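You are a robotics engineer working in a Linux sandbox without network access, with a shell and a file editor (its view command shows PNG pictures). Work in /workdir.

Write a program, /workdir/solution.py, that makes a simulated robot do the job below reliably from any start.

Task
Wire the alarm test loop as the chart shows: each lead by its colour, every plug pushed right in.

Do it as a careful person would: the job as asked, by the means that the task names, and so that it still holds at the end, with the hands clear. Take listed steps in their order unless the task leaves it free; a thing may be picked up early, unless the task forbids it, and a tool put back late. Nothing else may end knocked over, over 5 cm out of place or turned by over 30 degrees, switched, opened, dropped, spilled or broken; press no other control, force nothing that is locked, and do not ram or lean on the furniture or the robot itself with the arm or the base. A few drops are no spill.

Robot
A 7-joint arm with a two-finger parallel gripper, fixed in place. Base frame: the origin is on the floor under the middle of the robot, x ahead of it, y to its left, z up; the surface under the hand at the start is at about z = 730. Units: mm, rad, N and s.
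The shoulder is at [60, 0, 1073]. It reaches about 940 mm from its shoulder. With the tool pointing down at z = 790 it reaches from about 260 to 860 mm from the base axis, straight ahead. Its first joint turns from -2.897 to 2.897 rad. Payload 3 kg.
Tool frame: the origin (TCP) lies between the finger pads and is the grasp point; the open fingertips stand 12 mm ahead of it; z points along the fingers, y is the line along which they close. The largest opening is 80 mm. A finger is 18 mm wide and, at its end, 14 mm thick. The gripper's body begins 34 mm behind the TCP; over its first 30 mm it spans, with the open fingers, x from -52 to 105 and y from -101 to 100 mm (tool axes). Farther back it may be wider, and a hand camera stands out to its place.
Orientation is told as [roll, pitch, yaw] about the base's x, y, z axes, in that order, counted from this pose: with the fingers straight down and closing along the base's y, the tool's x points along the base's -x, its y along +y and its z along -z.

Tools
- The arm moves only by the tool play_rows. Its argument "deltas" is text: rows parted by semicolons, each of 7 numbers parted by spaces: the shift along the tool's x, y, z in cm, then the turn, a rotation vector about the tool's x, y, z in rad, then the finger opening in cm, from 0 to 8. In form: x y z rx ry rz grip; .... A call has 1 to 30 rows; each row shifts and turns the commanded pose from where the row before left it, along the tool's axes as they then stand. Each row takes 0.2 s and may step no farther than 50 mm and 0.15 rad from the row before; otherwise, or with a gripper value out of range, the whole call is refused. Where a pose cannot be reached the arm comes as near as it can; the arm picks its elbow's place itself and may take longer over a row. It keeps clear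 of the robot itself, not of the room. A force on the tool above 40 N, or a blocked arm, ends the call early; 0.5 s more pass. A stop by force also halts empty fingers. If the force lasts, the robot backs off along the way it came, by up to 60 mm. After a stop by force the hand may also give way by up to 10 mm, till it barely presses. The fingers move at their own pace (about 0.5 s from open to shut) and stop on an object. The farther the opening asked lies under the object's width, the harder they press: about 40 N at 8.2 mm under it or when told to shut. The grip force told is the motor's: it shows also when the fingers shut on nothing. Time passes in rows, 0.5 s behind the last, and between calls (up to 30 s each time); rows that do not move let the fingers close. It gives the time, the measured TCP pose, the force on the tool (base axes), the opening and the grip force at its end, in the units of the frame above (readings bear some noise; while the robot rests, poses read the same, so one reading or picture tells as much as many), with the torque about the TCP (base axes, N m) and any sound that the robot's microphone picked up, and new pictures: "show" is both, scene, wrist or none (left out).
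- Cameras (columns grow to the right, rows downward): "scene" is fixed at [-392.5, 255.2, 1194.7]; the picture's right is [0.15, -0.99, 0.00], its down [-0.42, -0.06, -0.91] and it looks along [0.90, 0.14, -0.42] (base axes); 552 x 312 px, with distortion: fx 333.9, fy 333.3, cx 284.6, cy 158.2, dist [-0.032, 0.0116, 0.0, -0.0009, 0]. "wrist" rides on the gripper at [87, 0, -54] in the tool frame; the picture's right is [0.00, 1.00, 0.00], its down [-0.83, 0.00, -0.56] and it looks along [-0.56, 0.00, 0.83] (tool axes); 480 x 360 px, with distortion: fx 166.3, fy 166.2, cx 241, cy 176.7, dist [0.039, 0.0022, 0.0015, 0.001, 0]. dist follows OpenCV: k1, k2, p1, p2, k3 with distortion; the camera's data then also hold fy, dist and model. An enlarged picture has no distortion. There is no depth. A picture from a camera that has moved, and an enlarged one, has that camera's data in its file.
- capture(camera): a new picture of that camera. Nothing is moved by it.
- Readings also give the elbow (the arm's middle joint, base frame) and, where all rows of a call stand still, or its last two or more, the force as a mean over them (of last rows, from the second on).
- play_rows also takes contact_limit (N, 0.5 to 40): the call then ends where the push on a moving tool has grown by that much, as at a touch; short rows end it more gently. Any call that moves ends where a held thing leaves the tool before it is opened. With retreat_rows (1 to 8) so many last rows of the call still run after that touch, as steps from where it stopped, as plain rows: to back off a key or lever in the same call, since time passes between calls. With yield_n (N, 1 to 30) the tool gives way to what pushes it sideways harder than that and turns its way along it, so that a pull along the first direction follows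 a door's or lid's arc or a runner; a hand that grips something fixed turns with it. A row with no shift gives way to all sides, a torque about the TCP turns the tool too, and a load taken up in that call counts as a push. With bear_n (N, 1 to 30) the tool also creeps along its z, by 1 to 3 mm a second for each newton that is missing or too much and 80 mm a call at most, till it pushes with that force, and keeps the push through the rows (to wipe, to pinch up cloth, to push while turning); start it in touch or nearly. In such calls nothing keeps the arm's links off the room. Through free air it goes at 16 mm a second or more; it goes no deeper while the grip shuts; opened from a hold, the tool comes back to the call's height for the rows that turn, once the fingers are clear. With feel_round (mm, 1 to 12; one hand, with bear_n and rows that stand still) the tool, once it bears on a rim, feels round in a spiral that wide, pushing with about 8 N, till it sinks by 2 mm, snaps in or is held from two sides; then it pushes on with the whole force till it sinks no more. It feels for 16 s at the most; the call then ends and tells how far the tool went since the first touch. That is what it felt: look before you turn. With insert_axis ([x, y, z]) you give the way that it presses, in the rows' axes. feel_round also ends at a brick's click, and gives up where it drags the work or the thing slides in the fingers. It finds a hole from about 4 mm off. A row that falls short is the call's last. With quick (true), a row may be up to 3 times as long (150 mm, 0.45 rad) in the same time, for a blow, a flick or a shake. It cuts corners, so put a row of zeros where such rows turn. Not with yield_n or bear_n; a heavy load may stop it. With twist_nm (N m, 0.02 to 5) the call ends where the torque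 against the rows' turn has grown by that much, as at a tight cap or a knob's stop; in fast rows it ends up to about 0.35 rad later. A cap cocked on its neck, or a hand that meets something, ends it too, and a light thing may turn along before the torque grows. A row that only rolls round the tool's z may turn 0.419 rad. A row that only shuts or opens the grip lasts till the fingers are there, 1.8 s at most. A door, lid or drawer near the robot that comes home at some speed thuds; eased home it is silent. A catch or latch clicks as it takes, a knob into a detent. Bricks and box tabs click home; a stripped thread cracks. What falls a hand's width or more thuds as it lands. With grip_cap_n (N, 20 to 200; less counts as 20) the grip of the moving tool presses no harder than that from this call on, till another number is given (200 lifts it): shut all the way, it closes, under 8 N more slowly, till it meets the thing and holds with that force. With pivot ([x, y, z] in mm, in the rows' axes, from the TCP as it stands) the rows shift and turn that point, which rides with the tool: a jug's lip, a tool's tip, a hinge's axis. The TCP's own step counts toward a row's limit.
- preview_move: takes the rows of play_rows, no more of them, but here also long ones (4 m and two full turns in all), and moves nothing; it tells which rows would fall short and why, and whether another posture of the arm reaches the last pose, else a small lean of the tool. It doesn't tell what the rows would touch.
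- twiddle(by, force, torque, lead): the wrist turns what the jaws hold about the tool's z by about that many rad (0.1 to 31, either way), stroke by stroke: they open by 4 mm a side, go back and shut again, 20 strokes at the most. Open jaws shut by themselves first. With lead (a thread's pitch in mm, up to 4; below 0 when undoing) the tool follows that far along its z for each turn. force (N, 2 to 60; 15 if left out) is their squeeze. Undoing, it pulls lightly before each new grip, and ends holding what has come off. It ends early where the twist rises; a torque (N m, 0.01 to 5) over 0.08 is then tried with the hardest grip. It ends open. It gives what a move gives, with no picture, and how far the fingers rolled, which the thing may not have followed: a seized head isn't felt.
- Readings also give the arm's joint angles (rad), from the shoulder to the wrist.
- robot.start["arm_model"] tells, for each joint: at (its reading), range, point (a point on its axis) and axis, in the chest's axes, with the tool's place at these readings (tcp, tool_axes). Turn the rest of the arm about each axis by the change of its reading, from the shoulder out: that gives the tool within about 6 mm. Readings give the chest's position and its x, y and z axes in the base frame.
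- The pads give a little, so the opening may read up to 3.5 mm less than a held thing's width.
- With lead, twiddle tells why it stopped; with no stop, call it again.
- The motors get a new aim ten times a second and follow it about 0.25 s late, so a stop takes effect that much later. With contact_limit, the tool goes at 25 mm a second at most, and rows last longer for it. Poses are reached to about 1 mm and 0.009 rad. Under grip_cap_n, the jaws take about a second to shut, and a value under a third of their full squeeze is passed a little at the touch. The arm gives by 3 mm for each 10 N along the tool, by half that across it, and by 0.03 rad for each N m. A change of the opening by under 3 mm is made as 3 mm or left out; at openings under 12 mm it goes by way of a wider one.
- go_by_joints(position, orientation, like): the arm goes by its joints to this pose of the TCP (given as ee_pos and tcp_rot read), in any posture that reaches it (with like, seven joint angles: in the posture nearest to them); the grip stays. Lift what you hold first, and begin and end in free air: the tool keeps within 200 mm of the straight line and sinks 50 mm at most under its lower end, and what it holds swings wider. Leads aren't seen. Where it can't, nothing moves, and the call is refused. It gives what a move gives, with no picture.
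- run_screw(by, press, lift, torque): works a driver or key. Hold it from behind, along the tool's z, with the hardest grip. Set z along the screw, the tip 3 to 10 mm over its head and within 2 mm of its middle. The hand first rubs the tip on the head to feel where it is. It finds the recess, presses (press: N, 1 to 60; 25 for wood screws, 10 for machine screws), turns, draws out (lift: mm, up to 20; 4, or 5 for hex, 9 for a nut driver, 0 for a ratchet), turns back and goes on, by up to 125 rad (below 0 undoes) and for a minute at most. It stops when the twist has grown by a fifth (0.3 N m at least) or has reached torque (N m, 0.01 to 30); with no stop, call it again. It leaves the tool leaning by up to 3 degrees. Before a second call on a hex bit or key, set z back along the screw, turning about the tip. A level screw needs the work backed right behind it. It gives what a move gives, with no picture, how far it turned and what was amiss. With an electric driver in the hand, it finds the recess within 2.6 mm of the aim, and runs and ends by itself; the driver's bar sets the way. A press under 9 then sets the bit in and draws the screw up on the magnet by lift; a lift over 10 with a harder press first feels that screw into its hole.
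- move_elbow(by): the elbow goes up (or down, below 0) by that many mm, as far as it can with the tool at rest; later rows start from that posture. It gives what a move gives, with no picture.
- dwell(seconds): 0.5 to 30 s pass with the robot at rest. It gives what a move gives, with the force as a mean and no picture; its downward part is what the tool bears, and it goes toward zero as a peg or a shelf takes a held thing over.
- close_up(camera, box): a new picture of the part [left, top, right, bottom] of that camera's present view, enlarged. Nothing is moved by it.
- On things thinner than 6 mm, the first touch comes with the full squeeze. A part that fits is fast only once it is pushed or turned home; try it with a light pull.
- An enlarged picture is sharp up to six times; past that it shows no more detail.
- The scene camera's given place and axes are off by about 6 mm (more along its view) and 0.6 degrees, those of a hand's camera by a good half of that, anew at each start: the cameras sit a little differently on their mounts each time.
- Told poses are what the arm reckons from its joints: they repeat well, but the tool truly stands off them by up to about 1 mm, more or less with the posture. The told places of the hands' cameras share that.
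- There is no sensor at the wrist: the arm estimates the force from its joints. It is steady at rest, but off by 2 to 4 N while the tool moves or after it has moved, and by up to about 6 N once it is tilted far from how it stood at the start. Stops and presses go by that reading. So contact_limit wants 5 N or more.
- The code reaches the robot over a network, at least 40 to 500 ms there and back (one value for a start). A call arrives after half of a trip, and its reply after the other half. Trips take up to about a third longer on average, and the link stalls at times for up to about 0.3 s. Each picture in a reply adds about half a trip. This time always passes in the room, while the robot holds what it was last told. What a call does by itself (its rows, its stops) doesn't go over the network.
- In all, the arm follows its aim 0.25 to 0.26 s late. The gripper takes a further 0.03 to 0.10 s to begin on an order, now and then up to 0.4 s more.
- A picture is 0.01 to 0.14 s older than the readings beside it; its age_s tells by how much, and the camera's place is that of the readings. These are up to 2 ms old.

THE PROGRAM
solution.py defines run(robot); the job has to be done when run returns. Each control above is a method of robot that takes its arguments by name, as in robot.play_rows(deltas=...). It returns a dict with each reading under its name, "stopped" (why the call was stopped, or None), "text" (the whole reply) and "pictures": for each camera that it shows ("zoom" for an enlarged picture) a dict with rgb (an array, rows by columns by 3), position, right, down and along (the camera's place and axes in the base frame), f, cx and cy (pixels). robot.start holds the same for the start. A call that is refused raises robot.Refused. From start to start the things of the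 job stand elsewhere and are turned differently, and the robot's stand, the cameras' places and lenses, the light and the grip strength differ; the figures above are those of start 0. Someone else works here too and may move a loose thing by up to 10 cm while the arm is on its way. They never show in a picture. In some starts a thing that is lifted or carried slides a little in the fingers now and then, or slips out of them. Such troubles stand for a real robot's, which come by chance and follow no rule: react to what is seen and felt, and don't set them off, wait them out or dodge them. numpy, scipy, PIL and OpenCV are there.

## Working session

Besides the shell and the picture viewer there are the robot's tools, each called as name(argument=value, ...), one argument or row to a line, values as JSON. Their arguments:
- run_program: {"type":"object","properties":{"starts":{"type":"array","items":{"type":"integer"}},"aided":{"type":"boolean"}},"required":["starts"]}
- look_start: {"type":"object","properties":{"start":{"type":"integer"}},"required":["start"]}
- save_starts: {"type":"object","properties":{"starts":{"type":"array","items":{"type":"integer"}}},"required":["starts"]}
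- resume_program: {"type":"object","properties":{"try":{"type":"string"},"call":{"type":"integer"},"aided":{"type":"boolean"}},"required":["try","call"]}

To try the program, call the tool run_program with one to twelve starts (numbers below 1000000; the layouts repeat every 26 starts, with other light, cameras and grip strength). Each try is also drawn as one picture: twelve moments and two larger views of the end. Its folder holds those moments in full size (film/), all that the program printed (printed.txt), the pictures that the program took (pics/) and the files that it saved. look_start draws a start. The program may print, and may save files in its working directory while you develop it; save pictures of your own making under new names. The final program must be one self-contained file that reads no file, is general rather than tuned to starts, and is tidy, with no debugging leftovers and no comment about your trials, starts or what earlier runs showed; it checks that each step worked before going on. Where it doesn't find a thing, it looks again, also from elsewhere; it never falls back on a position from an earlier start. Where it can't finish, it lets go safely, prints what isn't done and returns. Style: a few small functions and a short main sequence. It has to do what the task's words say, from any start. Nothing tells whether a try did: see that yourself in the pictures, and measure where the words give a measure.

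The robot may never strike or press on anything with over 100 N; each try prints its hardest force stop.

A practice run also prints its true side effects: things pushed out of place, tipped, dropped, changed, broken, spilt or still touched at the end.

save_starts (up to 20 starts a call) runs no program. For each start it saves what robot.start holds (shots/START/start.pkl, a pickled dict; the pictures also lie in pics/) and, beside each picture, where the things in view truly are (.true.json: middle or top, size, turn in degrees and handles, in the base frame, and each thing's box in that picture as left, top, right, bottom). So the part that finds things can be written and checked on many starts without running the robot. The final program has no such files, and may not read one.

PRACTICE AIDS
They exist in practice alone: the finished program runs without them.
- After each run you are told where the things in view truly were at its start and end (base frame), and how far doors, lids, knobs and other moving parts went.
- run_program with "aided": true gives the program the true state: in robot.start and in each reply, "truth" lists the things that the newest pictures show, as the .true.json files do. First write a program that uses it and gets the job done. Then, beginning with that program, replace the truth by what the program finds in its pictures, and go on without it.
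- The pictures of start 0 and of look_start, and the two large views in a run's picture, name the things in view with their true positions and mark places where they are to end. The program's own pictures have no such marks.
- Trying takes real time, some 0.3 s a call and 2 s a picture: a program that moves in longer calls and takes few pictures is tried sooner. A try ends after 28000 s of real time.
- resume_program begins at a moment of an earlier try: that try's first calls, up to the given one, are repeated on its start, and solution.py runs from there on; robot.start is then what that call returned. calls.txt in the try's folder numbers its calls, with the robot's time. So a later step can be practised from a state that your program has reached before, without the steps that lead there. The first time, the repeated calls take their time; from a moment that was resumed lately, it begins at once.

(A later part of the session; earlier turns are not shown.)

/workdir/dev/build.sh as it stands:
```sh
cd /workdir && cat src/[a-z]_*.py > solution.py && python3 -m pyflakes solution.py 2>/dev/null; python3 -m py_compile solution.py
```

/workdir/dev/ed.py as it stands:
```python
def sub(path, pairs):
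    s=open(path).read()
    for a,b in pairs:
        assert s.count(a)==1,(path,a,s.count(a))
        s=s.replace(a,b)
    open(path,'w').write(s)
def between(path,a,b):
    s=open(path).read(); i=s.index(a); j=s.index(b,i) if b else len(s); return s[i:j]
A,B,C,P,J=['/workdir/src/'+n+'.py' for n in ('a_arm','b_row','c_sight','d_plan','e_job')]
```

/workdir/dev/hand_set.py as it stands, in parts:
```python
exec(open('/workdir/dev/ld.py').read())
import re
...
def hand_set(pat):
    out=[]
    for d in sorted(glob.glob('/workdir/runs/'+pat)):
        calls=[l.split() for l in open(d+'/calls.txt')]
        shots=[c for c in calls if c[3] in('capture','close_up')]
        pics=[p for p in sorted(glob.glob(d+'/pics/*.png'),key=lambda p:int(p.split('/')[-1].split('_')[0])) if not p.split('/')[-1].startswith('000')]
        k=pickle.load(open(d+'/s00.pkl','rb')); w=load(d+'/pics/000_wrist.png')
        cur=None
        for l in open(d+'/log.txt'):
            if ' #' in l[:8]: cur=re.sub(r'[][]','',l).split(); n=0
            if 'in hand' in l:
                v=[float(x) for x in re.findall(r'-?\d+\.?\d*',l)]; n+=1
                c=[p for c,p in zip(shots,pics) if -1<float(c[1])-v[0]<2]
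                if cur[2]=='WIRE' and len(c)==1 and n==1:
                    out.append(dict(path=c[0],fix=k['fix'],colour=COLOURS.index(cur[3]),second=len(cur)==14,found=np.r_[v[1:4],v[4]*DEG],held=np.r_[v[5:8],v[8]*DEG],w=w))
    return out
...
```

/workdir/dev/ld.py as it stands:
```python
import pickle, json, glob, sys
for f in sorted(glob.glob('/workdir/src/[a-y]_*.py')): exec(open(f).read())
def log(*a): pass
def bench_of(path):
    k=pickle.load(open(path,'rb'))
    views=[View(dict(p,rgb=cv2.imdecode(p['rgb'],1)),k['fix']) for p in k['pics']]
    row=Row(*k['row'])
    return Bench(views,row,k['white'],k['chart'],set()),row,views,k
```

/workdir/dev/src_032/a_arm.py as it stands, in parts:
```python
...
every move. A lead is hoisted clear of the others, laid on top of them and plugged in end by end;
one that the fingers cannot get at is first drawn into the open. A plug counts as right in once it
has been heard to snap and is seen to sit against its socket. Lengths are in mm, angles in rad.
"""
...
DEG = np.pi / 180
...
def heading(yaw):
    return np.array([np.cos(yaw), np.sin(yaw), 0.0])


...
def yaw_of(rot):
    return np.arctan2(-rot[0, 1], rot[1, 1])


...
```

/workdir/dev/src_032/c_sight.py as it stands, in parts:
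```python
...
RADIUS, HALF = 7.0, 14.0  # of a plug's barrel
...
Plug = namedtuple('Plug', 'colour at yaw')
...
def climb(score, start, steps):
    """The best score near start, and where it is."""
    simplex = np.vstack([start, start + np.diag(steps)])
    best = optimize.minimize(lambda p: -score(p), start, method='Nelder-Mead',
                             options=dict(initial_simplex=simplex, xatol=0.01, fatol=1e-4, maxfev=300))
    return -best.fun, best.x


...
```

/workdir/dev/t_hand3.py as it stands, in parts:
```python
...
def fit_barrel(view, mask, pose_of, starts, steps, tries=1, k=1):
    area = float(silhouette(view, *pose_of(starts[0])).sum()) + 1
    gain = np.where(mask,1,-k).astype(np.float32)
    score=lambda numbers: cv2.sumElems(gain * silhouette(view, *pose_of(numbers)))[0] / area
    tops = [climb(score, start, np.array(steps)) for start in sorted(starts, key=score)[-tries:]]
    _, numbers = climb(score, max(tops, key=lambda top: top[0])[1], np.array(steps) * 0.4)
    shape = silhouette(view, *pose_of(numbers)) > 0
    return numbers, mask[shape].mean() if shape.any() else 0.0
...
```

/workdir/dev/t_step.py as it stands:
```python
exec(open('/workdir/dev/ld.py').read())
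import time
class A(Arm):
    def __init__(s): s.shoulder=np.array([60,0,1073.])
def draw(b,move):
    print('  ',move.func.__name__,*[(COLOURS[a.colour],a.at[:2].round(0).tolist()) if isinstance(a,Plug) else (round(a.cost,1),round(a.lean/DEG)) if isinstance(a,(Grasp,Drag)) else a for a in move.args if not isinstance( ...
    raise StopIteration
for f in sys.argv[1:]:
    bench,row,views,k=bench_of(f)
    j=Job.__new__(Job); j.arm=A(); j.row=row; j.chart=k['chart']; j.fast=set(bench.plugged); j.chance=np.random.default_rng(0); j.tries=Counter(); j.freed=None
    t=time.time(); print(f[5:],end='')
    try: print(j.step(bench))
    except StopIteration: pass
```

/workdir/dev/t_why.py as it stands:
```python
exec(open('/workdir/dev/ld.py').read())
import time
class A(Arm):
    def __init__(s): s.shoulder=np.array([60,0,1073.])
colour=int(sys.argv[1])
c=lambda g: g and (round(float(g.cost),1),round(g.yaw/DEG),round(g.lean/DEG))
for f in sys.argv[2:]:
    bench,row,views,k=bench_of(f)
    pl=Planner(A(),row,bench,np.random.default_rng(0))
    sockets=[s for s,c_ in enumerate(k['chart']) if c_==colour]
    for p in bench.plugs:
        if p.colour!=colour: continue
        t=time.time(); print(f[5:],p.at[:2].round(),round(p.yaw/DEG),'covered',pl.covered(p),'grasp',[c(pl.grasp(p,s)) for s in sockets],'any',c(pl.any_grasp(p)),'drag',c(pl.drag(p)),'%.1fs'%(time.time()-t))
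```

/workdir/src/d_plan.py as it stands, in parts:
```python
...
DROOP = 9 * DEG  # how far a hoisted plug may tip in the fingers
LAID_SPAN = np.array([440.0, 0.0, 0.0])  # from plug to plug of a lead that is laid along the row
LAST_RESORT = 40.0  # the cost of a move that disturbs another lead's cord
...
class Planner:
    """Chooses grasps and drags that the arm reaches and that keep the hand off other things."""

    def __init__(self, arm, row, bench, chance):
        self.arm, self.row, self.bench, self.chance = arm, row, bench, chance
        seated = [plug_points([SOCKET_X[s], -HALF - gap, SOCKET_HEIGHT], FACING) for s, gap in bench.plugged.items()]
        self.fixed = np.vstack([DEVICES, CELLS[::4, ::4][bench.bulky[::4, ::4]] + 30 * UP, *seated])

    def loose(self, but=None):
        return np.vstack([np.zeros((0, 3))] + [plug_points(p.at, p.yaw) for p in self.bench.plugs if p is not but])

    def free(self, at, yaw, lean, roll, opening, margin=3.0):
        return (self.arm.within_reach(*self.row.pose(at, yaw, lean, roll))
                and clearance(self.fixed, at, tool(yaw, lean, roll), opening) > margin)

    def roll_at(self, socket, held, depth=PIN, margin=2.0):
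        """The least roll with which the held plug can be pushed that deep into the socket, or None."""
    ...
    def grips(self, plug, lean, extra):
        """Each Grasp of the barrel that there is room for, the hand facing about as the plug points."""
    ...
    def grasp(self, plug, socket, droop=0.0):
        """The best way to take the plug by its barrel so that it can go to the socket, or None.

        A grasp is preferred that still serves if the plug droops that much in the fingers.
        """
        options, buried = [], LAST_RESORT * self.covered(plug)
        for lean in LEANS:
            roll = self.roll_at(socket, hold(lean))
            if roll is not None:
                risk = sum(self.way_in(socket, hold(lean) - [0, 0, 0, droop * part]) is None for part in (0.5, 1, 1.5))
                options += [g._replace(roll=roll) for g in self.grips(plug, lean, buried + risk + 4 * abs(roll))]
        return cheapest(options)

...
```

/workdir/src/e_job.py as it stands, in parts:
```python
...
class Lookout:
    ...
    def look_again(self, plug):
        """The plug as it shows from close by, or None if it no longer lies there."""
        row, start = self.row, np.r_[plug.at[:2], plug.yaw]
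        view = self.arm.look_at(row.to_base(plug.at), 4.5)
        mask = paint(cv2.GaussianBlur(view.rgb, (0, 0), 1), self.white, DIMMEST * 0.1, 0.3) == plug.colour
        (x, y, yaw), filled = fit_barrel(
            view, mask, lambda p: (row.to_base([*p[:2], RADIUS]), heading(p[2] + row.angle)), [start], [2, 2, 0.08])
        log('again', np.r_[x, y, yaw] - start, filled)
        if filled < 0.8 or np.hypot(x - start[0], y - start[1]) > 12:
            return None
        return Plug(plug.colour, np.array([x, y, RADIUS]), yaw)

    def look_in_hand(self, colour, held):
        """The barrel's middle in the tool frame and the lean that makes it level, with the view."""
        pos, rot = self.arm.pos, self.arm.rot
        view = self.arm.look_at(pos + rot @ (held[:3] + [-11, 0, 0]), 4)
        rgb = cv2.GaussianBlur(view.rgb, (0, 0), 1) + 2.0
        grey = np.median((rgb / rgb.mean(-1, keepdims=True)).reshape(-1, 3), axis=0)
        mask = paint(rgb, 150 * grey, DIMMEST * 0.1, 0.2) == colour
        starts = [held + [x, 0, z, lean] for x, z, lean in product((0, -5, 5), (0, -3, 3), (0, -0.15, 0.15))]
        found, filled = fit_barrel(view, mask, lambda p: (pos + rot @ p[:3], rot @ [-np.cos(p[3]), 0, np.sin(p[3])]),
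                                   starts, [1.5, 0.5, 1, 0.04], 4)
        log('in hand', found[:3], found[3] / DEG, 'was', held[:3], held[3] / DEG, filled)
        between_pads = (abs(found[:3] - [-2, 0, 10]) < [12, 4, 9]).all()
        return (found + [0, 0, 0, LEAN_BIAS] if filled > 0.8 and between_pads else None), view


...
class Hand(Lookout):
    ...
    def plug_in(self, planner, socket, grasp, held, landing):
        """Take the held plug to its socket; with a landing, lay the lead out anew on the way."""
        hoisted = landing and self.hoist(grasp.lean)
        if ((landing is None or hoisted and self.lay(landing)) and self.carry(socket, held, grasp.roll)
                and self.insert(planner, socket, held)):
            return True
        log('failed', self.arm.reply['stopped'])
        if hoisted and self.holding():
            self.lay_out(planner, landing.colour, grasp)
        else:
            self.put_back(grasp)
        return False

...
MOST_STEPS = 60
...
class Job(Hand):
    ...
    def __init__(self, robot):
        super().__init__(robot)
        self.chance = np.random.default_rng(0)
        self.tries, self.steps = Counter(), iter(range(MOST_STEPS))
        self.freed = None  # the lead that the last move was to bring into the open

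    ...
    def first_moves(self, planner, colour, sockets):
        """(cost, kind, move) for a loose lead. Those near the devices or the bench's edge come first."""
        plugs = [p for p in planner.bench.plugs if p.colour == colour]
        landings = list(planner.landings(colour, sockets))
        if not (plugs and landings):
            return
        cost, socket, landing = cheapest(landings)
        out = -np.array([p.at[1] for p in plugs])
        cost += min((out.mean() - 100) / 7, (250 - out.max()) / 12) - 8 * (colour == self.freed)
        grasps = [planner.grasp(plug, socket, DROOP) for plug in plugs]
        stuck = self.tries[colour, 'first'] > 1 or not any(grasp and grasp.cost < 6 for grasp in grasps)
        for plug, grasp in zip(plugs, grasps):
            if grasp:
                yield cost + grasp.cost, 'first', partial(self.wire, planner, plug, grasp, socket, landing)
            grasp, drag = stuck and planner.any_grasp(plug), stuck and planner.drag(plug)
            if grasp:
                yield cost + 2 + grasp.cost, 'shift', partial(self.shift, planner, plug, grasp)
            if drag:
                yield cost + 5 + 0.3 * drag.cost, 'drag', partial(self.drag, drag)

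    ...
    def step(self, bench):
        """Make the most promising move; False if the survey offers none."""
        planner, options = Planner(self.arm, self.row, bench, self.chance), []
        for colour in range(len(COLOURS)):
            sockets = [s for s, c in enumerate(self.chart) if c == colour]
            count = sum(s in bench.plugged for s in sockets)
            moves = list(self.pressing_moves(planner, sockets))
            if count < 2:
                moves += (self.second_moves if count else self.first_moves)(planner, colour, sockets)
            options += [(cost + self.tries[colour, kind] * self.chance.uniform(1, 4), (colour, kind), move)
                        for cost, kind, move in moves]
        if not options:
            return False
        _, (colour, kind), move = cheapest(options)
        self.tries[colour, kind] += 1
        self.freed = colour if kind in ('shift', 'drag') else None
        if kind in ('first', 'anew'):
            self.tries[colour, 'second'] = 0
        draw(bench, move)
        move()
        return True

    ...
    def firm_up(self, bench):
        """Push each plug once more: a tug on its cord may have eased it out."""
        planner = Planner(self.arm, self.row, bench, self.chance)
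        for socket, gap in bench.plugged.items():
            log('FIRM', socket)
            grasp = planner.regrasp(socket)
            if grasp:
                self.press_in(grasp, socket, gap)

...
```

```bash
cd /workdir && cat > dev/t_again.py <<'EOF'
exec(open('/workdir/dev/ld.py').read())
import re
rows=[]
for d in sorted(glob.glob('/workdir/runs/03[014]_start*')+glob.glob('/workdir/runs/029_start*')):
    cur=None
    for l in open(d+'/log.txt'):
        if ' #' in l[:8]: cur=re.sub(r'[][]','',l).split(); ag=None; n=0
        v=[float(x) for x in re.findall(r'-?\d+\.?\d*',l)]
        if ' again ' in l: ag=v[1:4]
        if 'in hand' in l and cur[2]=='WIRE' and ag:
            n+=1
            if n==1 and v[9]>0.85:
                yaw=float(cur[6])*DEG; along=ag[0]*np.cos(yaw)+ag[1]*np.sin(yaw); side=-ag[0]*np.sin(yaw)+ag[1]*np.cos(yaw)
                L=v[8]*DEG; dx,dz=v[1]-v[5],v[3]-v[7]
                rows.append((along,side,-dx*np.cos(L)+dz*np.sin(L),-dx*np.sin(L)-dz*np.cos(L),v[4]-v[8],len(cur)==14,v[8],float(cur[8][1:])))
            elif n==1: yaw=float(cur[6])*DEG; print(d[-12:],l[:5],'bad fit; along %.1f'%(ag[0]*np.cos(yaw)+ag[1]*np.sin(yaw)))
R=np.array(rows); print(len(R)); print('along pct',np.percentile(R[:,0],[1,5,25,50,75,95,99]).round(1),'side',np.percentile(R[:,1],[1,5,50,95,99]).round(1))
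for lo,hi in((-12,-2),(-2,-1),(-1,0),(0,1),(1,2),(2,3),(3,5),(5,12)):
    m=(R[:,0]>=lo)&(R[:,0]<hi)
    if m.any(): print(lo,hi,m.sum(),'in hand fwd %.1f±%.1f up %.1f±%.1f tilt %.1f±%.1f'%tuple(u for k in(2,3,4) for u in(np.median(R[m,k]),R[m,k].std())))
EOF
python3 dev/t_again.py
```

```text
029_start113 843 i bad fit; along 4.0
030_start116 556 i bad fit; along 0.1
/034_start12 1235  bad fit; along 4.0
/034_start12 1367  bad fit; along 6.9
/034_start12 1571  bad fit; along 6.4
/034_start12 1772  bad fit; along 5.6
/034_start12 2179  bad fit; along 0.4
/034_start12 2344  bad fit; along 7.9
/034_start12 2511  bad fit; along 5.4
/034_start12 3185  bad fit; along 4.4
/034_start12 3311  bad fit; along 8.3
/034_start12 3520  bad fit; along 6.3
447
along pct [-1.6 -1.1 -0.1  0.5  1.2  2.8  5.7] side [-0.9 -0.5  0.5  1.7  2.5]
-12 -2 2 in hand fwd -1.3±4.3 up -0.1±1.1 tilt -0.6±0.1
-2 -1 25 in hand fwd 1.0±2.3 up 0.1±1.0 tilt -2.3±1.5
-1 0 99 in hand fwd 0.6±5.7 up -0.3±2.6 tilt -2.4±4.0
0 1 167 in hand fwd 1.1±2.6 up -0.3±1.0 tilt -2.2±5.1
1 2 103 in hand fwd 1.2±2.3 up 0.1±1.7 tilt -2.3±3.5
2 3 32 in hand fwd -1.0±2.4 up 0.8±1.3 tilt -1.5±4.6
3 5 12 in hand fwd -0.5±2.4 up 2.1±2.9 tilt -4.5±7.7
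5 12 7 in hand fwd -5.9±3.1 up 3.7±2.2 tilt 6.9±10.2
```

```bash
cd /workdir && python3 - <<'EOF'
s=open('dev/t_hand3.py').read()
s=s.replace("    _, numbers = climb(score, max","    gain = np.where(mask,1,-1).astype(np.float32)\n    _, numbers = climb(score, max").replace("(1,2,3)","(1,3,4)")
open('dev/t_hand4.py','w').write(s)
EOF
python3 dev/t_hand4.py 2>&1 | sed 's/np.float64//g'
```

```text
132 repro [0.65 0.57 0.78 0.28]
2 median [-0.67  0.    0.44 -0.2   0.  ] mad [0.91 0.04 0.61 0.53 0.  ]
3 median [-0.69 -0.    0.44 -0.29  0.  ] mad [0.92 0.04 0.6  0.58 0.  ]
034_start12/pics/527 orange [-2. 11. 25.] [21.0, -1.0, 7.0, (0.73)] [6.0, 4.0, 37.0, (1.0)] [5.0, 3.0, 32.0, (0.99)]
034_start12/pics/559 orange [-2. 10. 25.] [6.0, 2.0, 31.0, (0.98)] [5.0, 3.0, 31.0, (0.99)] [7.0, 3.0, 35.0, (0.98)]
034_start12/pics/613 orange [-2. 11. 25.] [24.0, -4.0, 12.0, (0.75)] [6.0, 4.0, 33.0, (0.99)] [5.0, 4.0, 32.0, (1.0)]
034_start12/pics/666 orange [-2. 11. 25.] [16.0, 3.0, 11.0, (0.77)] [4.0, 6.0, 31.0, (1.0)] [5.0, 7.0, 37.0, (1.0)]
034_start12/pics/796 orange [-2. 11. 25.] [3.0, 3.0, 25.0, (0.96)] [4.0, 4.0, 29.0, (0.99)] [4.0, 3.0, 25.0, (0.95)]
034_start12/pics/844 orange [-0. 15. 25.] [37.0, -11.0, 19.0, (0.72)] [12.0, 3.0, 36.0, (0.97)] [10.0, 4.0, 38.0, (0.99)]
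034_start12/pics/892 orange [ 0. 15. 25.] [9.0, 8.0, 36.0, (0.96)] [6.0, 10.0, 35.0, (0.99)] [9.0, 9.0, 39.0, (0.97)]
034_start12/pics/1107 orange [-2. 11. 25.] [20.0, -0.0, 12.0, (0.79)] [6.0, 4.0, 33.0, (0.99)] [6.0, 6.0, 38.0, (0.99)]
034_start12/pics/1137 orange [ 0. 15. 25.] [21.0, 8.0, -33.0, (0.73)] [11.0, 6.0, 40.0, (0.98)] [9.0, 8.0, 44.0, (0.98)]
034_start12/pics/1190 orange [-1. 13. 25.] [11.0, 8.0, 7.0, (0.78)] [6.0, 6.0, 32.0, (0.99)] [5.0, 7.0, 34.0, (0.99)]
034_start121/pics/233 orange [-2. 10. 20.] [1.0, 7.0, 22.0, (0.99)] [-2.0, 9.0, 20.0, (1.0)] [-3.0, 10.0, 19.0, (0.99)]
```

```bash
cd /workdir && cat > /tmp/e2.py <<'EOF'
exec(open('/workdir/dev/ed.py').read())
sub(P,[
("np.array([440.0, 0.0, 0.0])","np.array([458.0, 0.0, 0.0])"),
('''    """Chooses grasps and drags that the arm reaches and that keep the hand off other things."""

    def __init__(self, arm, row, bench, chance):
        self.arm, self.row, self.bench, self.chance = arm, row, bench, chance
''','''    """Chooses grasps and drags that the arm reaches and that keep the hand off other things.

    failed counts for each (socket, lean) how often a plug so held did not get in.
    """

    def __init__(self, arm, row, bench, chance, failed):
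        self.arm, self.row, self.bench, self.chance, self.failed = arm, row, bench, chance, failed
'''),
('''                options += [g._replace(roll=roll) for g in self.grips(plug, lean, buried + risk + 4 * abs(roll))]
''','''                extra = buried + risk + 4 * abs(roll) + 2.5 * self.failed[socket, lean]
                options += [grip._replace(roll=roll) for grip in self.grips(plug, lean, extra)]
'''),
])
sub(J,[
('''        """The plug as it shows from close by, or None if it no longer lies there."""
''','''        """The plug as it shows from close by, or None if it no longer lies there.

        In this slanting view a plug that is propped up on cords seems farther off than it is.
        """
'''),
('''        return Plug(plug.colour, np.array([x, y, RADIUS]), yaw)
''','''        at, away = np.array([x, y, RADIUS]), heading(yaw_of(self.arm.rot) - row.angle)
        return Plug(plug.colour, at - max((at - plug.at) @ away - 1.5, 0) * away, yaw)
'''),
("[-2, 0, 10]) < [12, 4, 9])","[-2, 0, 8]) < [12, 4, 11])"),
('''        log('failed', self.arm.reply['stopped'])
        if hoisted''','''        log('failed', self.arm.reply['stopped'])
        planner.failed[socket, grasp.lean] += 1
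        if hoisted'''),
("        self.tries, self.steps = Counter(), iter(range(MOST_STEPS))\n",
 "        self.tries, self.failed, self.steps = Counter(), Counter(), iter(range(MOST_STEPS))\n"),
('''        stuck = self.tries[colour, 'first'] > 1 or not any(grasp and grasp.cost < 6 for grasp in grasps)
''','''        stuck = (self.tries[colour, 'first'] > 1 and colour != self.freed
                 or not any(grasp and grasp.cost < 8 + 2 * self.tries[colour, 'shift'] for grasp in grasps))
'''),
("Planner(self.arm, self.row, bench, self.chance), []","Planner(self.arm, self.row, bench, self.chance, self.failed), []"),
("        planner = Planner(self.arm, self.row, bench, self.chance)\n","        planner = Planner(self.arm, self.row, bench, self.chance, self.failed)\n"),
])
sub(A,[("""one that the fingers cannot get at is first drawn into the open. A plug counts as right in once it
has been heard to snap and is seen to sit against its socket. Lengths are in mm, angles in rad.""",
"""one that the fingers cannot get at is first drawn or lifted into the open. A plug counts as right in
once it has been heard to snap and is seen to sit against its socket. Lengths are in mm, angles in rad.""")])
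EOF
python3 /tmp/e2.py && sh dev/build.sh; sed -i 's/j.freed=None/j.freed=None; j.failed=Counter()/' dev/t_step.py; sed -i 's/np.random.default_rng(0))/np.random.default_rng(0),Counter())/' dev/t_why.py; python3 dev/t_step.py runs/034_start12/s1[5-7].pkl runs/033_start1003/s02.pkl
```

```text
034_start12/s15.pkl   wire ('orange', [104.0, -192.0]) (np.float64(7.0), 25) 9 ('orange', [-83.0, -152.0])
034_start12/s16.pkl   wire ('orange', [-253.0, -184.0]) (np.float64(4.7), 25) 9 ('orange', [-83.0, -152.0])
034_start12/s17.pkl   wire ('orange', [162.0, -148.0]) (np.float64(4.7), 25) 9 ('orange', [-83.0, -152.0])
033_start1003/s02.pkl   shift ('red', [224.0, -110.0]) (np.float64(2.8), 0)
```

run_program(
  starts=[12,2002,2003,2004,2005,2006,2007,2008,2009,2010,2011,2012],
)

```text
start 12: the program ran to its end; ended at 1150 s after 525 calls; force stops 0; side effects: none; picture: runs/035_start12/film.png
truly, at the start (base frame, mm): red lead middle [354.0, 399.0, 734.0]; red plug middle [119.0, 379.0, 737.0], turned 94.0 degrees; red plug middle [590.0, 410.0, 737.0], turned 93.0 degrees; yellow lead middle [518.0, 348.0, 735.0]; yellow plug middle [318.0, 464.0, 737.0], turned 61.0 degrees; yellow plug middle [731.0, 335.0, 737.0], turned 116.0 degrees; green lead middle [546.0, 489.0, 733.0]; green plug middle [311.0, 485.0, 737.0], turned 88.0 degrees; green plug middle [782.0, 500.0, 737.0], turned 92.0 degrees; blue lead middle [360.0, 305.0, 733.0]; blue plug middle [125.0, 288.0, 737.0], turned 94.0 degrees; blue plug middle [593.0, 339.0, 737.0], turned 103.0 degrees; orange lead middle [459.0, 421.0, 733.0]; orange plug middle [228.0, 374.0, 737.0], turned 99.0 degrees; orange plug middle [690.0, 472.0, 737.0], turned 102.0 degrees
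truly, at the end (base frame, mm): red lead middle [336.0, 425.0, 744.0]; red plug middle [165.0, 516.0, 761.0], turned 0.0 degrees; red plug middle [489.0, 516.0, 761.0], turned 180.0 degrees; yellow lead middle [256.0, 389.0, 742.0]; yellow plug middle [298.0, 516.0, 761.0], turned 0.0 degrees; yellow plug middle [223.0, 516.0, 761.0], turned 180.0 degrees; green lead middle [457.0, 397.0, 744.0]; green plug middle [356.0, 516.0, 761.0], turned 0.0 degrees; green plug middle [564.0, 516.0, 761.0], turned -180.0 degrees; blue lead middle [653.0, 391.0, 740.0]; blue plug middle [697.0, 516.0, 761.0], turned 0.0 degrees; blue plug middle [622.0, 516.0, 761.0], turned 180.0 degrees; orange lead middle [596.0, 424.0, 747.0]; orange plug middle [755.0, 516.0, 761.0], turned 0.0 degrees; orange plug middle [431.0, 516.0, 761.0], turned -180.0 degrees

start 2002: the program ran to its end; ended at 1067 s after 552 calls; force stops 0; side effects: none; picture: runs/035_start2002/film.png
truly, at the start (base frame, mm): red lead middle [317.0, 433.0, 733.0]; red plug middle [84.0, 392.0, 737.0], turned 100.0 degrees; red plug middle [550.0, 471.0, 737.0], turned 100.0 degrees; yellow lead middle [479.0, 298.0, 733.0]; yellow plug middle [715.0, 310.0, 737.0], turned 92.0 degrees; green lead middle [422.0, 487.0, 733.0]; green plug middle [187.0, 478.0, 737.0], turned 93.0 degrees; green plug middle [658.0, 499.0, 737.0], turned 93.0 degrees; blue lead middle [320.0, 343.0, 733.0]; blue plug middle [84.0, 343.0, 737.0], turned 90.0 degrees; blue plug middle [556.0, 344.0, 737.0], turned 90.0 degrees; orange lead middle [413.0, 411.0, 733.0]; orange plug middle [179.0, 381.0, 737.0], turned 97.0 degrees; orange plug middle [647.0, 443.0, 737.0], turned 97.0 degrees
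truly, at the end (base frame, mm): red lead middle [276.0, 425.0, 741.0]; red plug middle [115.0, 516.0, 761.0], turned 0.0 degrees; red plug middle [439.0, 516.0, 761.0], turned -180.0 degrees; yellow lead middle [210.0, 389.0, 742.0]; yellow plug middle [248.0, 516.0, 761.0], turned 0.0 degrees; yellow plug middle [173.0, 516.0, 761.0], turned 180.0 degrees; green lead middle [411.0, 397.0, 742.0]; green plug middle [514.0, 516.0, 761.0], turned 0.0 degrees; green plug middle [306.0, 516.0, 761.0], turned -180.0 degrees; blue lead middle [620.0, 390.0, 742.0]; blue plug middle [647.0, 516.0, 761.0], turned 0.0 degrees; blue plug middle [572.0, 516.0, 761.0], turned -180.0 degrees; orange lead middle [545.0, 425.0, 743.0]; orange plug middle [705.0, 516.0, 761.0], turned 0.0 degrees; orange plug middle [381.0, 516.0, 761.0], turned -180.0 degrees

start 2003: the program ran to its end; ended at 1147 s after 552 calls; force stops 0; side effects: none; picture: runs/035_start2003/film.png
truly, at the start (base frame, mm): red lead middle [457.0, 486.0, 733.0]; red plug middle [221.0, 488.0, 737.0], turned 92.0 degrees; red plug middle [693.0, 482.0, 737.0], turned 91.0 degrees; yellow lead middle [516.0, 305.0, 733.0]; yellow plug middle [280.0, 295.0, 737.0], turned 93.0 degrees; yellow plug middle [751.0, 318.0, 737.0], turned 93.0 degrees; green lead middle [378.0, 467.0, 733.0]; green plug middle [143.0, 478.0, 737.0], turned 88.0 degrees; green plug middle [614.0, 464.0, 737.0], turned 88.0 degrees; blue lead middle [395.0, 390.0, 733.0]; blue plug middle [159.0, 395.0, 737.0], turned 89.0 degrees; blue plug middle [631.0, 387.0, 737.0], turned 89.0 degrees; orange lead middle [517.0, 418.0, 733.0]; orange plug middle [281.0, 430.0, 737.0], turned 87.0 degrees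; orange plug middle [753.0, 409.0, 737.0], turned 87.0 degrees
truly, at the end (base frame, mm): red lead middle [326.0, 428.0, 743.0]; red plug middle [489.0, 516.0, 761.0], turned 0.0 degrees; red plug middle [165.0, 516.0, 761.0], turned 0.0 degrees; yellow lead middle [267.0, 388.0, 744.0]; yellow plug middle [298.0, 516.0, 761.0], turned 0.0 degrees; yellow plug middle [223.0, 516.0, 761.0], turned 180.0 degrees; green lead middle [482.0, 400.0, 744.0]; green plug middle [356.0, 516.0, 761.0], turned 1.0 degrees; green plug middle [564.0, 516.0, 761.0], turned -180.0 degrees; blue lead middle [649.0, 390.0, 742.0]; blue plug middle [697.0, 516.0, 761.0], turned 0.0 degrees; blue plug middle [622.0, 516.0, 761.0], turned -180.0 degrees; orange lead middle [595.0, 426.0, 743.0]; orange plug middle [431.0, 516.0, 761.0], turned 0.0 degrees; orange plug middle [755.0, 516.0, 761.0], turned -179.0 degrees

start 2004: the program ran to its end; ended at 982 s after 553 calls; force stops 0; side effects: none; picture: runs/035_start2004/film.png
truly, at the start (base frame, mm): red lead middle [489.0, 495.0, 733.0]; red plug middle [253.0, 500.0, 737.0], turned 88.0 degrees; red plug middle [725.0, 487.0, 737.0], turned 88.0 degrees; yellow lead middle [480.0, 301.0, 733.0]; yellow plug middle [244.0, 296.0, 737.0], turned 92.0 degrees; yellow plug middle [716.0, 308.0, 737.0], turned 92.0 degrees; green lead middle [500.0, 387.0, 733.0]; green plug middle [264.0, 377.0, 737.0], turned 93.0 degrees; green plug middle [736.0, 399.0, 737.0], turned 93.0 degrees; blue lead middle [268.0, 453.0, 733.0]; blue plug middle [34.0, 427.0, 737.0], turned 96.0 degrees; blue plug middle [503.0, 475.0, 737.0], turned 93.0 degrees; orange lead middle [403.0, 453.0, 733.0]; orange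 plug middle [638.0, 479.0, 737.0], turned 96.0 degrees
truly, at the end (base frame, mm): red lead middle [277.0, 426.0, 741.0]; red plug middle [115.0, 516.0, 761.0], turned 0.0 degrees; red plug middle [439.0, 516.0, 761.0], turned -180.0 degrees; yellow lead middle [215.0, 388.0, 742.0]; yellow plug middle [248.0, 516.0, 761.0], turned 0.0 degrees; yellow plug middle [173.0, 516.0, 761.0], turned 180.0 degrees; green lead middle [412.0, 396.0, 743.0]; green plug middle [306.0, 516.0, 761.0], turned 0.0 degrees; green plug middle [514.0, 516.0, 761.0], turned -180.0 degrees; blue lead middle [573.0, 470.0, 744.0]; blue plug middle [647.0, 516.0, 761.0], turned 0.0 degrees; blue plug middle [572.0, 516.0, 761.0], turned -180.0 degrees; orange lead middle [543.0, 425.0, 743.0]; orange plug middle [381.0, 516.0, 761.0], turned -180.0 degrees; orange plug middle [705.0, 516.0, 761.0], turned 0.0 degrees

start 2005: the program ran to its end; ended at 1044 s after 514 calls; force stops 0; side effects: none; picture: runs/035_start2005/film.png
truly, at the start (base frame, mm): red lead middle [359.0, 435.0, 733.0]; red plug middle [126.0, 469.0, 737.0], turned 82.0 degrees; red plug middle [592.0, 399.0, 737.0], turned 81.0 degrees; yellow lead middle [391.0, 340.0, 733.0]; yellow plug middle [161.0, 382.0, 737.0], turned 85.0 degrees; yellow plug middle [621.0, 296.0, 737.0], turned 82.0 degrees; green lead middle [518.0, 350.0, 733.0]; green plug middle [283.0, 378.0, 737.0], turned 83.0 degrees; green plug middle [753.0, 324.0, 737.0], turned 85.0 degrees; blue lead middle [406.0, 367.0, 735.0]; blue plug middle [179.0, 339.0, 737.0], turned 84.0 degrees; blue plug middle [597.0, 490.0, 737.0], turned 137.0 degrees; orange lead middle [444.0, 469.0, 733.0]; orange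 plug middle [210.0, 505.0, 737.0], turned 82.0 degrees; orange plug middle [677.0, 436.0, 737.0], turned 82.0 degrees; yellow dust cap middle [35.0, 370.0, 744.0], turned 0.0 degrees
truly, at the end (base frame, mm): red lead middle [326.0, 426.0, 740.0]; red plug middle [489.0, 516.0, 761.0], turned 0.0 degrees; red plug middle [165.0, 516.0, 761.0], turned -180.0 degrees; yellow lead middle [275.0, 391.0, 743.0]; yellow plug middle [298.0, 516.0, 761.0], turned 0.0 degrees; yellow plug middle [223.0, 516.0, 761.0], turned -180.0 degrees; green lead middle [461.0, 396.0, 743.0]; green plug middle [356.0, 516.0, 761.0], turned 0.0 degrees; green plug middle [564.0, 516.0, 761.0], turned -180.0 degrees; blue lead middle [637.0, 431.0, 749.0]; blue plug middle [697.0, 516.0, 761.0], turned -178.0 degrees; blue plug middle [622.0, 516.0, 761.0], turned -180.0 degrees; orange lead middle [595.0, 426.0, 742.0]; orange plug middle [431.0, 516.0, 761.0], turned 0.0 degrees; orange plug middle [755.0, 516.0, 761.0], turned -180.0 degrees

start 2006: the program ran to its end; ended at 1009 s after 500 calls; force stops 0; side effects: none; picture: runs/035_start2006/film.png
truly, at the start (base frame, mm): red lead middle [409.0, 401.0, 733.0]; red plug middle [173.0, 389.0, 737.0], turned 93.0 degrees; red plug middle [645.0, 411.0, 737.0], turned 93.0 degrees; yellow lead middle [551.0, 290.0, 733.0]; yellow plug middle [315.0, 299.0, 737.0], turned 87.0 degrees; yellow plug middle [787.0, 284.0, 737.0], turned 88.0 degrees; green lead middle [526.0, 362.0, 733.0]; green plug middle [290.0, 358.0, 737.0], turned 91.0 degrees; green plug middle [762.0, 368.0, 737.0], turned 91.0 degrees; blue lead middle [448.0, 301.0, 733.0]; blue plug middle [213.0, 278.0, 737.0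], turned 96.0 degrees; blue plug middle [683.0, 326.0, 737.0], turned 96.0 degrees; orange lead middle [443.0, 474.0, 733.0]; orange plug middle [207.0, 469.0, 737.0], turned 91.0 degrees; orange plug middle [679.0, 481.0, 737.0], turned 91.0 degrees
truly, at the end (base frame, mm): red lead middle [326.0, 426.0, 742.0]; red plug middle [165.0, 516.0, 761.0], turned 0.0 degrees; red plug middle [489.0, 516.0, 761.0], turned -180.0 degrees; yellow lead middle [257.0, 389.0, 742.0]; yellow plug middle [298.0, 516.0, 761.0], turned 0.0 degrees; yellow plug middle [223.0, 516.0, 761.0], turned 180.0 degrees; green lead middle [466.0, 396.0, 743.0]; green plug middle [356.0, 516.0, 761.0], turned 0.0 degrees; green plug middle [564.0, 516.0, 761.0], turned -180.0 degrees; blue lead middle [643.0, 391.0, 743.0]; blue plug middle [697.0, 516.0, 761.0], turned 0.0 degrees; blue plug middle [622.0, 516.0, 761.0], turned 180.0 degrees; orange lead middle [596.0, 430.0, 743.0]; orange plug middle [755.0, 516.0, 761.0], turned -179.0 degrees; orange plug middle [431.0, 516.0, 761.0], turned -179.0 degrees

start 2007: the program ran to its end; ended at 1028 s after 514 calls; force stops 0; side effects: none; picture: runs/035_start2007/film.png
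truly, at the start (base frame, mm): red lead middle [314.0, 516.0, 733.0]; red plug middle [78.0, 516.0, 737.0], turned 89.0 degrees; red plug middle [551.0, 513.0, 737.0], turned 90.0 degrees; yellow lead middle [499.0, 344.0, 733.0]; yellow plug middle [263.0, 351.0, 737.0], turned 89.0 degrees; yellow plug middle [735.0, 340.0, 737.0], turned 89.0 degrees; green lead middle [464.0, 396.0, 733.0]; green plug middle [228.0, 397.0, 737.0], turned 90.0 degrees; green plug middle [700.0, 397.0, 737.0], turned 90.0 degrees; blue lead middle [355.0, 434.0, 733.0]; blue plug middle [119.0, 434.0, 737.0], turned 90.0 degrees; blue plug middle [591.0, 435.0, 737.0], turned 90.0 degrees; orange lead middle [432.0, 540.0, 733.0]; orange plug middle [197.0, 559.0, 737.0], turned 80.0 degrees; orange plug middle [667.0, 548.0, 737.0], turned 93.0 degrees
truly, at the end (base frame, mm): red lead middle [276.0, 475.0, 742.0]; red plug middle [115.0, 566.0, 761.0], turned 0.0 degrees; red plug middle [439.0, 566.0, 761.0], turned -180.0 degrees; yellow lead middle [239.0, 447.0, 743.0]; yellow plug middle [173.0, 566.0, 761.0], turned 0.0 degrees; yellow plug middle [248.0, 566.0, 761.0], turned -180.0 degrees; green lead middle [416.0, 446.0, 742.0]; green plug middle [306.0, 566.0, 761.0], turned 0.0 degrees; green plug middle [514.0, 566.0, 761.0], turned -180.0 degrees; blue lead middle [602.0, 440.0, 742.0]; blue plug middle [647.0, 566.0, 761.0], turned 0.0 degrees; blue plug middle [572.0, 566.0, 761.0], turned 180.0 degrees; orange lead middle [545.0, 474.0, 741.0]; orange plug middle [705.0, 566.0, 761.0], turned 0.0 degrees; orange plug middle [381.0, 566.0, 761.0], turned -180.0 degrees

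start 2008: the program ran to its end; ended at 963 s after 495 calls; force stops 0; side effects: none; picture: runs/035_start2008/film.png
truly, at the start (base frame, mm): red lead middle [349.0, 424.0, 734.0]; red plug middle [115.0, 452.0, 737.0], turned 83.0 degrees; red plug middle [583.0, 395.0, 737.0], turned 86.0 degrees; yellow lead middle [463.0, 315.0, 733.0]; yellow plug middle [228.0, 300.0, 737.0], turned 95.0 degrees; yellow plug middle [698.0, 337.0, 737.0], turned 94.0 degrees; green lead middle [442.0, 428.0, 733.0]; green plug middle [214.0, 486.0, 737.0], turned 76.0 degrees; green plug middle [674.0, 390.0, 737.0], turned 81.0 degrees; blue lead middle [355.0, 324.0, 734.0]; blue plug middle [119.0, 336.0, 737.0], turned 87.0 degrees; blue plug middle [589.0, 295.0, 737.0], turned 80.0 degrees; orange lead middle [459.0, 419.0, 734.0]; orange plug middle [224.0, 431.0, 737.0], turned 91.0 degrees; orange plug middle [688.0, 448.0, 737.0], turned 106.0 degrees
truly, at the end (base frame, mm): red lead middle [276.0, 425.0, 744.0]; red plug middle [439.0, 516.0, 761.0], turned 0.0 degrees; red plug middle [115.0, 516.0, 761.0], turned 180.0 degrees; yellow lead middle [228.0, 391.0, 742.0]; yellow plug middle [248.0, 516.0, 761.0], turned 0.0 degrees; yellow plug middle [173.0, 516.0, 761.0], turned 180.0 degrees; green lead middle [410.0, 397.0, 741.0]; green plug middle [306.0, 516.0, 761.0], turned 0.0 degrees; green plug middle [514.0, 516.0, 761.0], turned 180.0 degrees; blue lead middle [622.0, 389.0, 742.0]; blue plug middle [572.0, 516.0, 761.0], turned 0.0 degrees; blue plug middle [647.0, 516.0, 761.0], turned 180.0 degrees; orange lead middle [543.0, 426.0, 747.0]; orange plug middle [381.0, 516.0, 761.0], turned 180.0 degrees; orange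 plug middle [705.0, 516.0, 761.0], turned 0.0 degrees

start 2009: the program ran to its end; ended at 1025 s after 543 calls; force stops 0; side effects: none; picture: runs/035_start2009/film.png
truly, at the start (base frame, mm): red lead middle [269.0, 472.0, 733.0]; red plug middle [33.0, 470.0, 737.0], turned 91.0 degrees; red plug middle [505.0, 474.0, 737.0], turned 90.0 degrees; yellow lead middle [441.0, 307.0, 733.0]; yellow plug middle [205.0, 310.0, 737.0], turned 90.0 degrees; yellow plug middle [677.0, 306.0, 737.0], turned 90.0 degrees; green lead middle [319.0, 386.0, 733.0]; green plug middle [83.0, 392.0, 737.0], turned 89.0 degrees; green plug middle [555.0, 382.0, 737.0], turned 89.0 degrees; blue lead middle [309.0, 336.0, 733.0]; blue plug middle [73.0, 336.0, 737.0], turned 90.0 degrees; blue plug middle [545.0, 337.0, 737.0], turned 90.0 degrees; orange lead middle [382.0, 494.0, 733.0]; orange plug middle [147.0, 496.0, 737.0], turned 93.0 degrees; orange plug middle [618.0, 498.0, 737.0], turned 93.0 degrees; yellow dust cap middle [-65.0, 370.0, 744.0], turned 0.0 degrees
truly, at the end (base frame, mm): red lead middle [225.0, 423.0, 742.0]; red plug middle [65.0, 516.0, 761.0], turned 0.0 degrees; red plug middle [389.0, 516.0, 761.0], turned 180.0 degrees; yellow lead middle [221.0, 424.0, 749.0]; yellow plug middle [198.0, 516.0, 761.0], turned 0.0 degrees; yellow plug middle [123.0, 516.0, 761.0], turned 180.0 degrees; green lead middle [365.0, 396.0, 742.0]; green plug middle [464.0, 516.0, 761.0], turned 0.0 degrees; green plug middle [256.0, 516.0, 761.0], turned 180.0 degrees; blue lead middle [549.0, 412.0, 742.0]; blue plug middle [597.0, 516.0, 761.0], turned 0.0 degrees; blue plug middle [522.0, 516.0, 761.0], turned 180.0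 degrees; orange lead middle [496.0, 428.0, 748.0]; orange plug middle [655.0, 516.0, 761.0], turned -180.0 degrees; orange plug middle [331.0, 516.0, 761.0], turned -179.0 degrees

start 2010: the program ran to its end; ended at 906 s after 480 calls; force stops 0; side effects: none; picture: runs/035_start2010/film.png
truly, at the start (base frame, mm): red lead middle [345.0, 452.0, 733.0]; red plug middle [113.0, 408.0, 737.0], turned 101.0 degrees; red plug middle [577.0, 495.0, 737.0], turned 101.0 degrees; yellow lead middle [504.0, 294.0, 733.0]; yellow plug middle [268.0, 309.0, 737.0], turned 86.0 degrees; yellow plug middle [740.0, 280.0, 737.0], turned 86.0 degrees; green lead middle [483.0, 352.0, 733.0]; green plug middle [249.0, 383.0, 737.0], turned 83.0 degrees; green plug middle [717.0, 323.0, 737.0], turned 83.0 degrees; blue lead middle [342.0, 325.0, 733.0]; blue plug middle [106.0, 323.0, 737.0], turned 91.0 degrees; blue plug middle [578.0, 327.0, 737.0], turned 90.0 degrees; orange lead middle [492.0, 457.0, 733.0]; orange plug middle [262.0, 508.0, 737.0], turned 78.0 degrees; orange plug middle [723.0, 409.0, 737.0], turned 78.0 degrees
truly, at the end (base frame, mm): red lead middle [276.0, 425.0, 741.0]; red plug middle [115.0, 516.0, 761.0], turned 0.0 degrees; red plug middle [439.0, 516.0, 761.0], turned -180.0 degrees; yellow lead middle [217.0, 389.0, 742.0]; yellow plug middle [248.0, 516.0, 761.0], turned 0.0 degrees; yellow plug middle [173.0, 516.0, 761.0], turned -180.0 degrees; green lead middle [414.0, 397.0, 742.0]; green plug middle [306.0, 516.0, 761.0], turned 0.0 degrees; green plug middle [514.0, 516.0, 761.0], turned 180.0 degrees; blue lead middle [559.0, 445.0, 749.0]; blue plug middle [647.0, 516.0, 761.0], turned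 0.0 degrees; blue plug middle [572.0, 516.0, 761.0], turned -180.0 degrees; orange lead middle [545.0, 425.0, 741.0]; orange plug middle [381.0, 516.0, 761.0], turned 0.0 degrees; orange plug middle [705.0, 516.0, 761.0], turned -180.0 degrees

start 2011: the program ran to its end; ended at 1060 s after 519 calls; force stops 0; side effects: none; picture: runs/035_start2011/film.png
truly, at the start (base frame, mm): red lead middle [387.0, 448.0, 733.0]; red plug middle [152.0, 432.0, 737.0], turned 94.0 degrees; red plug middle [623.0, 461.0, 737.0], turned 94.0 degrees; yellow lead middle [428.0, 273.0, 733.0]; yellow plug middle [192.0, 275.0, 737.0], turned 90.0 degrees; yellow plug middle [664.0, 274.0, 737.0], turned 90.0 degrees; green lead middle [548.0, 374.0, 733.0]; green plug middle [312.0, 382.0, 737.0], turned 88.0 degrees; green plug middle [784.0, 367.0, 737.0], turned 88.0 degrees; blue lead middle [446.0, 395.0, 733.0]; blue plug middle [210.0, 386.0, 737.0], turned 92.0 degrees; blue plug middle [682.0, 406.0, 737.0], turned 92.0 degrees; orange lead middle [506.0, 481.0, 733.0]; orange plug middle [270.0, 474.0, 737.0], turned 92.0 degrees; orange plug middle [742.0, 489.0, 737.0], turned 92.0 degrees; yellow dust cap middle [35.0, 370.0, 744.0], turned 0.0 degrees
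truly, at the end (base frame, mm): red lead middle [326.0, 426.0, 740.0]; red plug middle [165.0, 516.0, 761.0], turned 0.0 degrees; red plug middle [489.0, 516.0, 761.0], turned -180.0 degrees; yellow lead middle [279.0, 390.0, 742.0]; yellow plug middle [298.0, 516.0, 761.0], turned 0.0 degrees; yellow plug middle [223.0, 516.0, 761.0], turned -180.0 degrees; green lead middle [465.0, 397.0, 741.0]; green plug middle [356.0, 516.0, 761.0], turned 0.0 degrees; green plug middle [564.0, 516.0, 761.0], turned -180.0 degrees; blue lead middle [638.0, 411.0, 742.0]; blue plug middle [622.0, 516.0, 761.0], turned 0.0 degrees; blue plug middle [697.0, 516.0, 761.0], turned -180.0 degrees; orange lead middle [595.0, 426.0, 745.0]; orange plug middle [431.0, 516.0, 761.0], turned 0.0 degrees; orange plug middle [755.0, 516.0, 761.0], turned -180.0 degrees

start 2012: the program ran to its end; ended at 1437 s after 740 calls; force stops 0; side effects: none; picture: runs/035_start2012/film.png
truly, at the start (base frame, mm): red lead middle [388.0, 432.0, 734.0]; red plug middle [155.0, 448.0, 737.0], turned 93.0 degrees; red plug middle [620.0, 397.0, 737.0], turned 85.0 degrees; yellow lead middle [542.0, 292.0, 733.0]; yellow plug middle [306.0, 283.0, 737.0], turned 92.0 degrees; yellow plug middle [777.0, 303.0, 737.0], turned 92.0 degrees; green lead middle [540.0, 375.0, 733.0]; green plug middle [304.0, 372.0, 737.0], turned 91.0 degrees; green plug middle [776.0, 379.0, 737.0], turned 91.0 degrees; blue lead middle [352.0, 308.0, 733.0]; blue plug middle [117.0, 284.0, 737.0], turned 96.0 degrees; blue plug middle [587.0, 332.0, 737.0], turned 96.0 degrees; orange lead middle [486.0, 427.0, 733.0]; orange plug middle [250.0, 428.0, 737.0], turned 87.0 degrees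; orange plug middle [722.0, 430.0, 737.0], turned 90.0 degrees
truly, at the end (base frame, mm): red lead middle [326.0, 422.0, 741.0]; red plug middle [489.0, 516.0, 761.0], turned 0.0 degrees; red plug middle [165.0, 516.0, 761.0], turned 180.0 degrees; yellow lead middle [273.0, 391.0, 740.0]; yellow plug middle [298.0, 516.0, 761.0], turned 0.0 degrees; yellow plug middle [223.0, 516.0, 761.0], turned -180.0 degrees; green lead middle [458.0, 401.0, 741.0]; green plug middle [356.0, 516.0, 761.0], turned 0.0 degrees; green plug middle [564.0, 516.0, 761.0], turned -180.0 degrees; blue lead middle [613.0, 440.0, 739.0]; blue plug middle [697.0, 516.0, 761.0], turned 0.0 degrees; blue plug middle [622.0, 516.0, 761.0], turned 180.0 degrees; orange lead middle [591.0, 425.0, 742.0]; orange plug middle [431.0, 516.0, 761.0], turned 0.0 degrees; orange plug middle [755.0, 516.0, 761.0], turned -180.0 degrees
```

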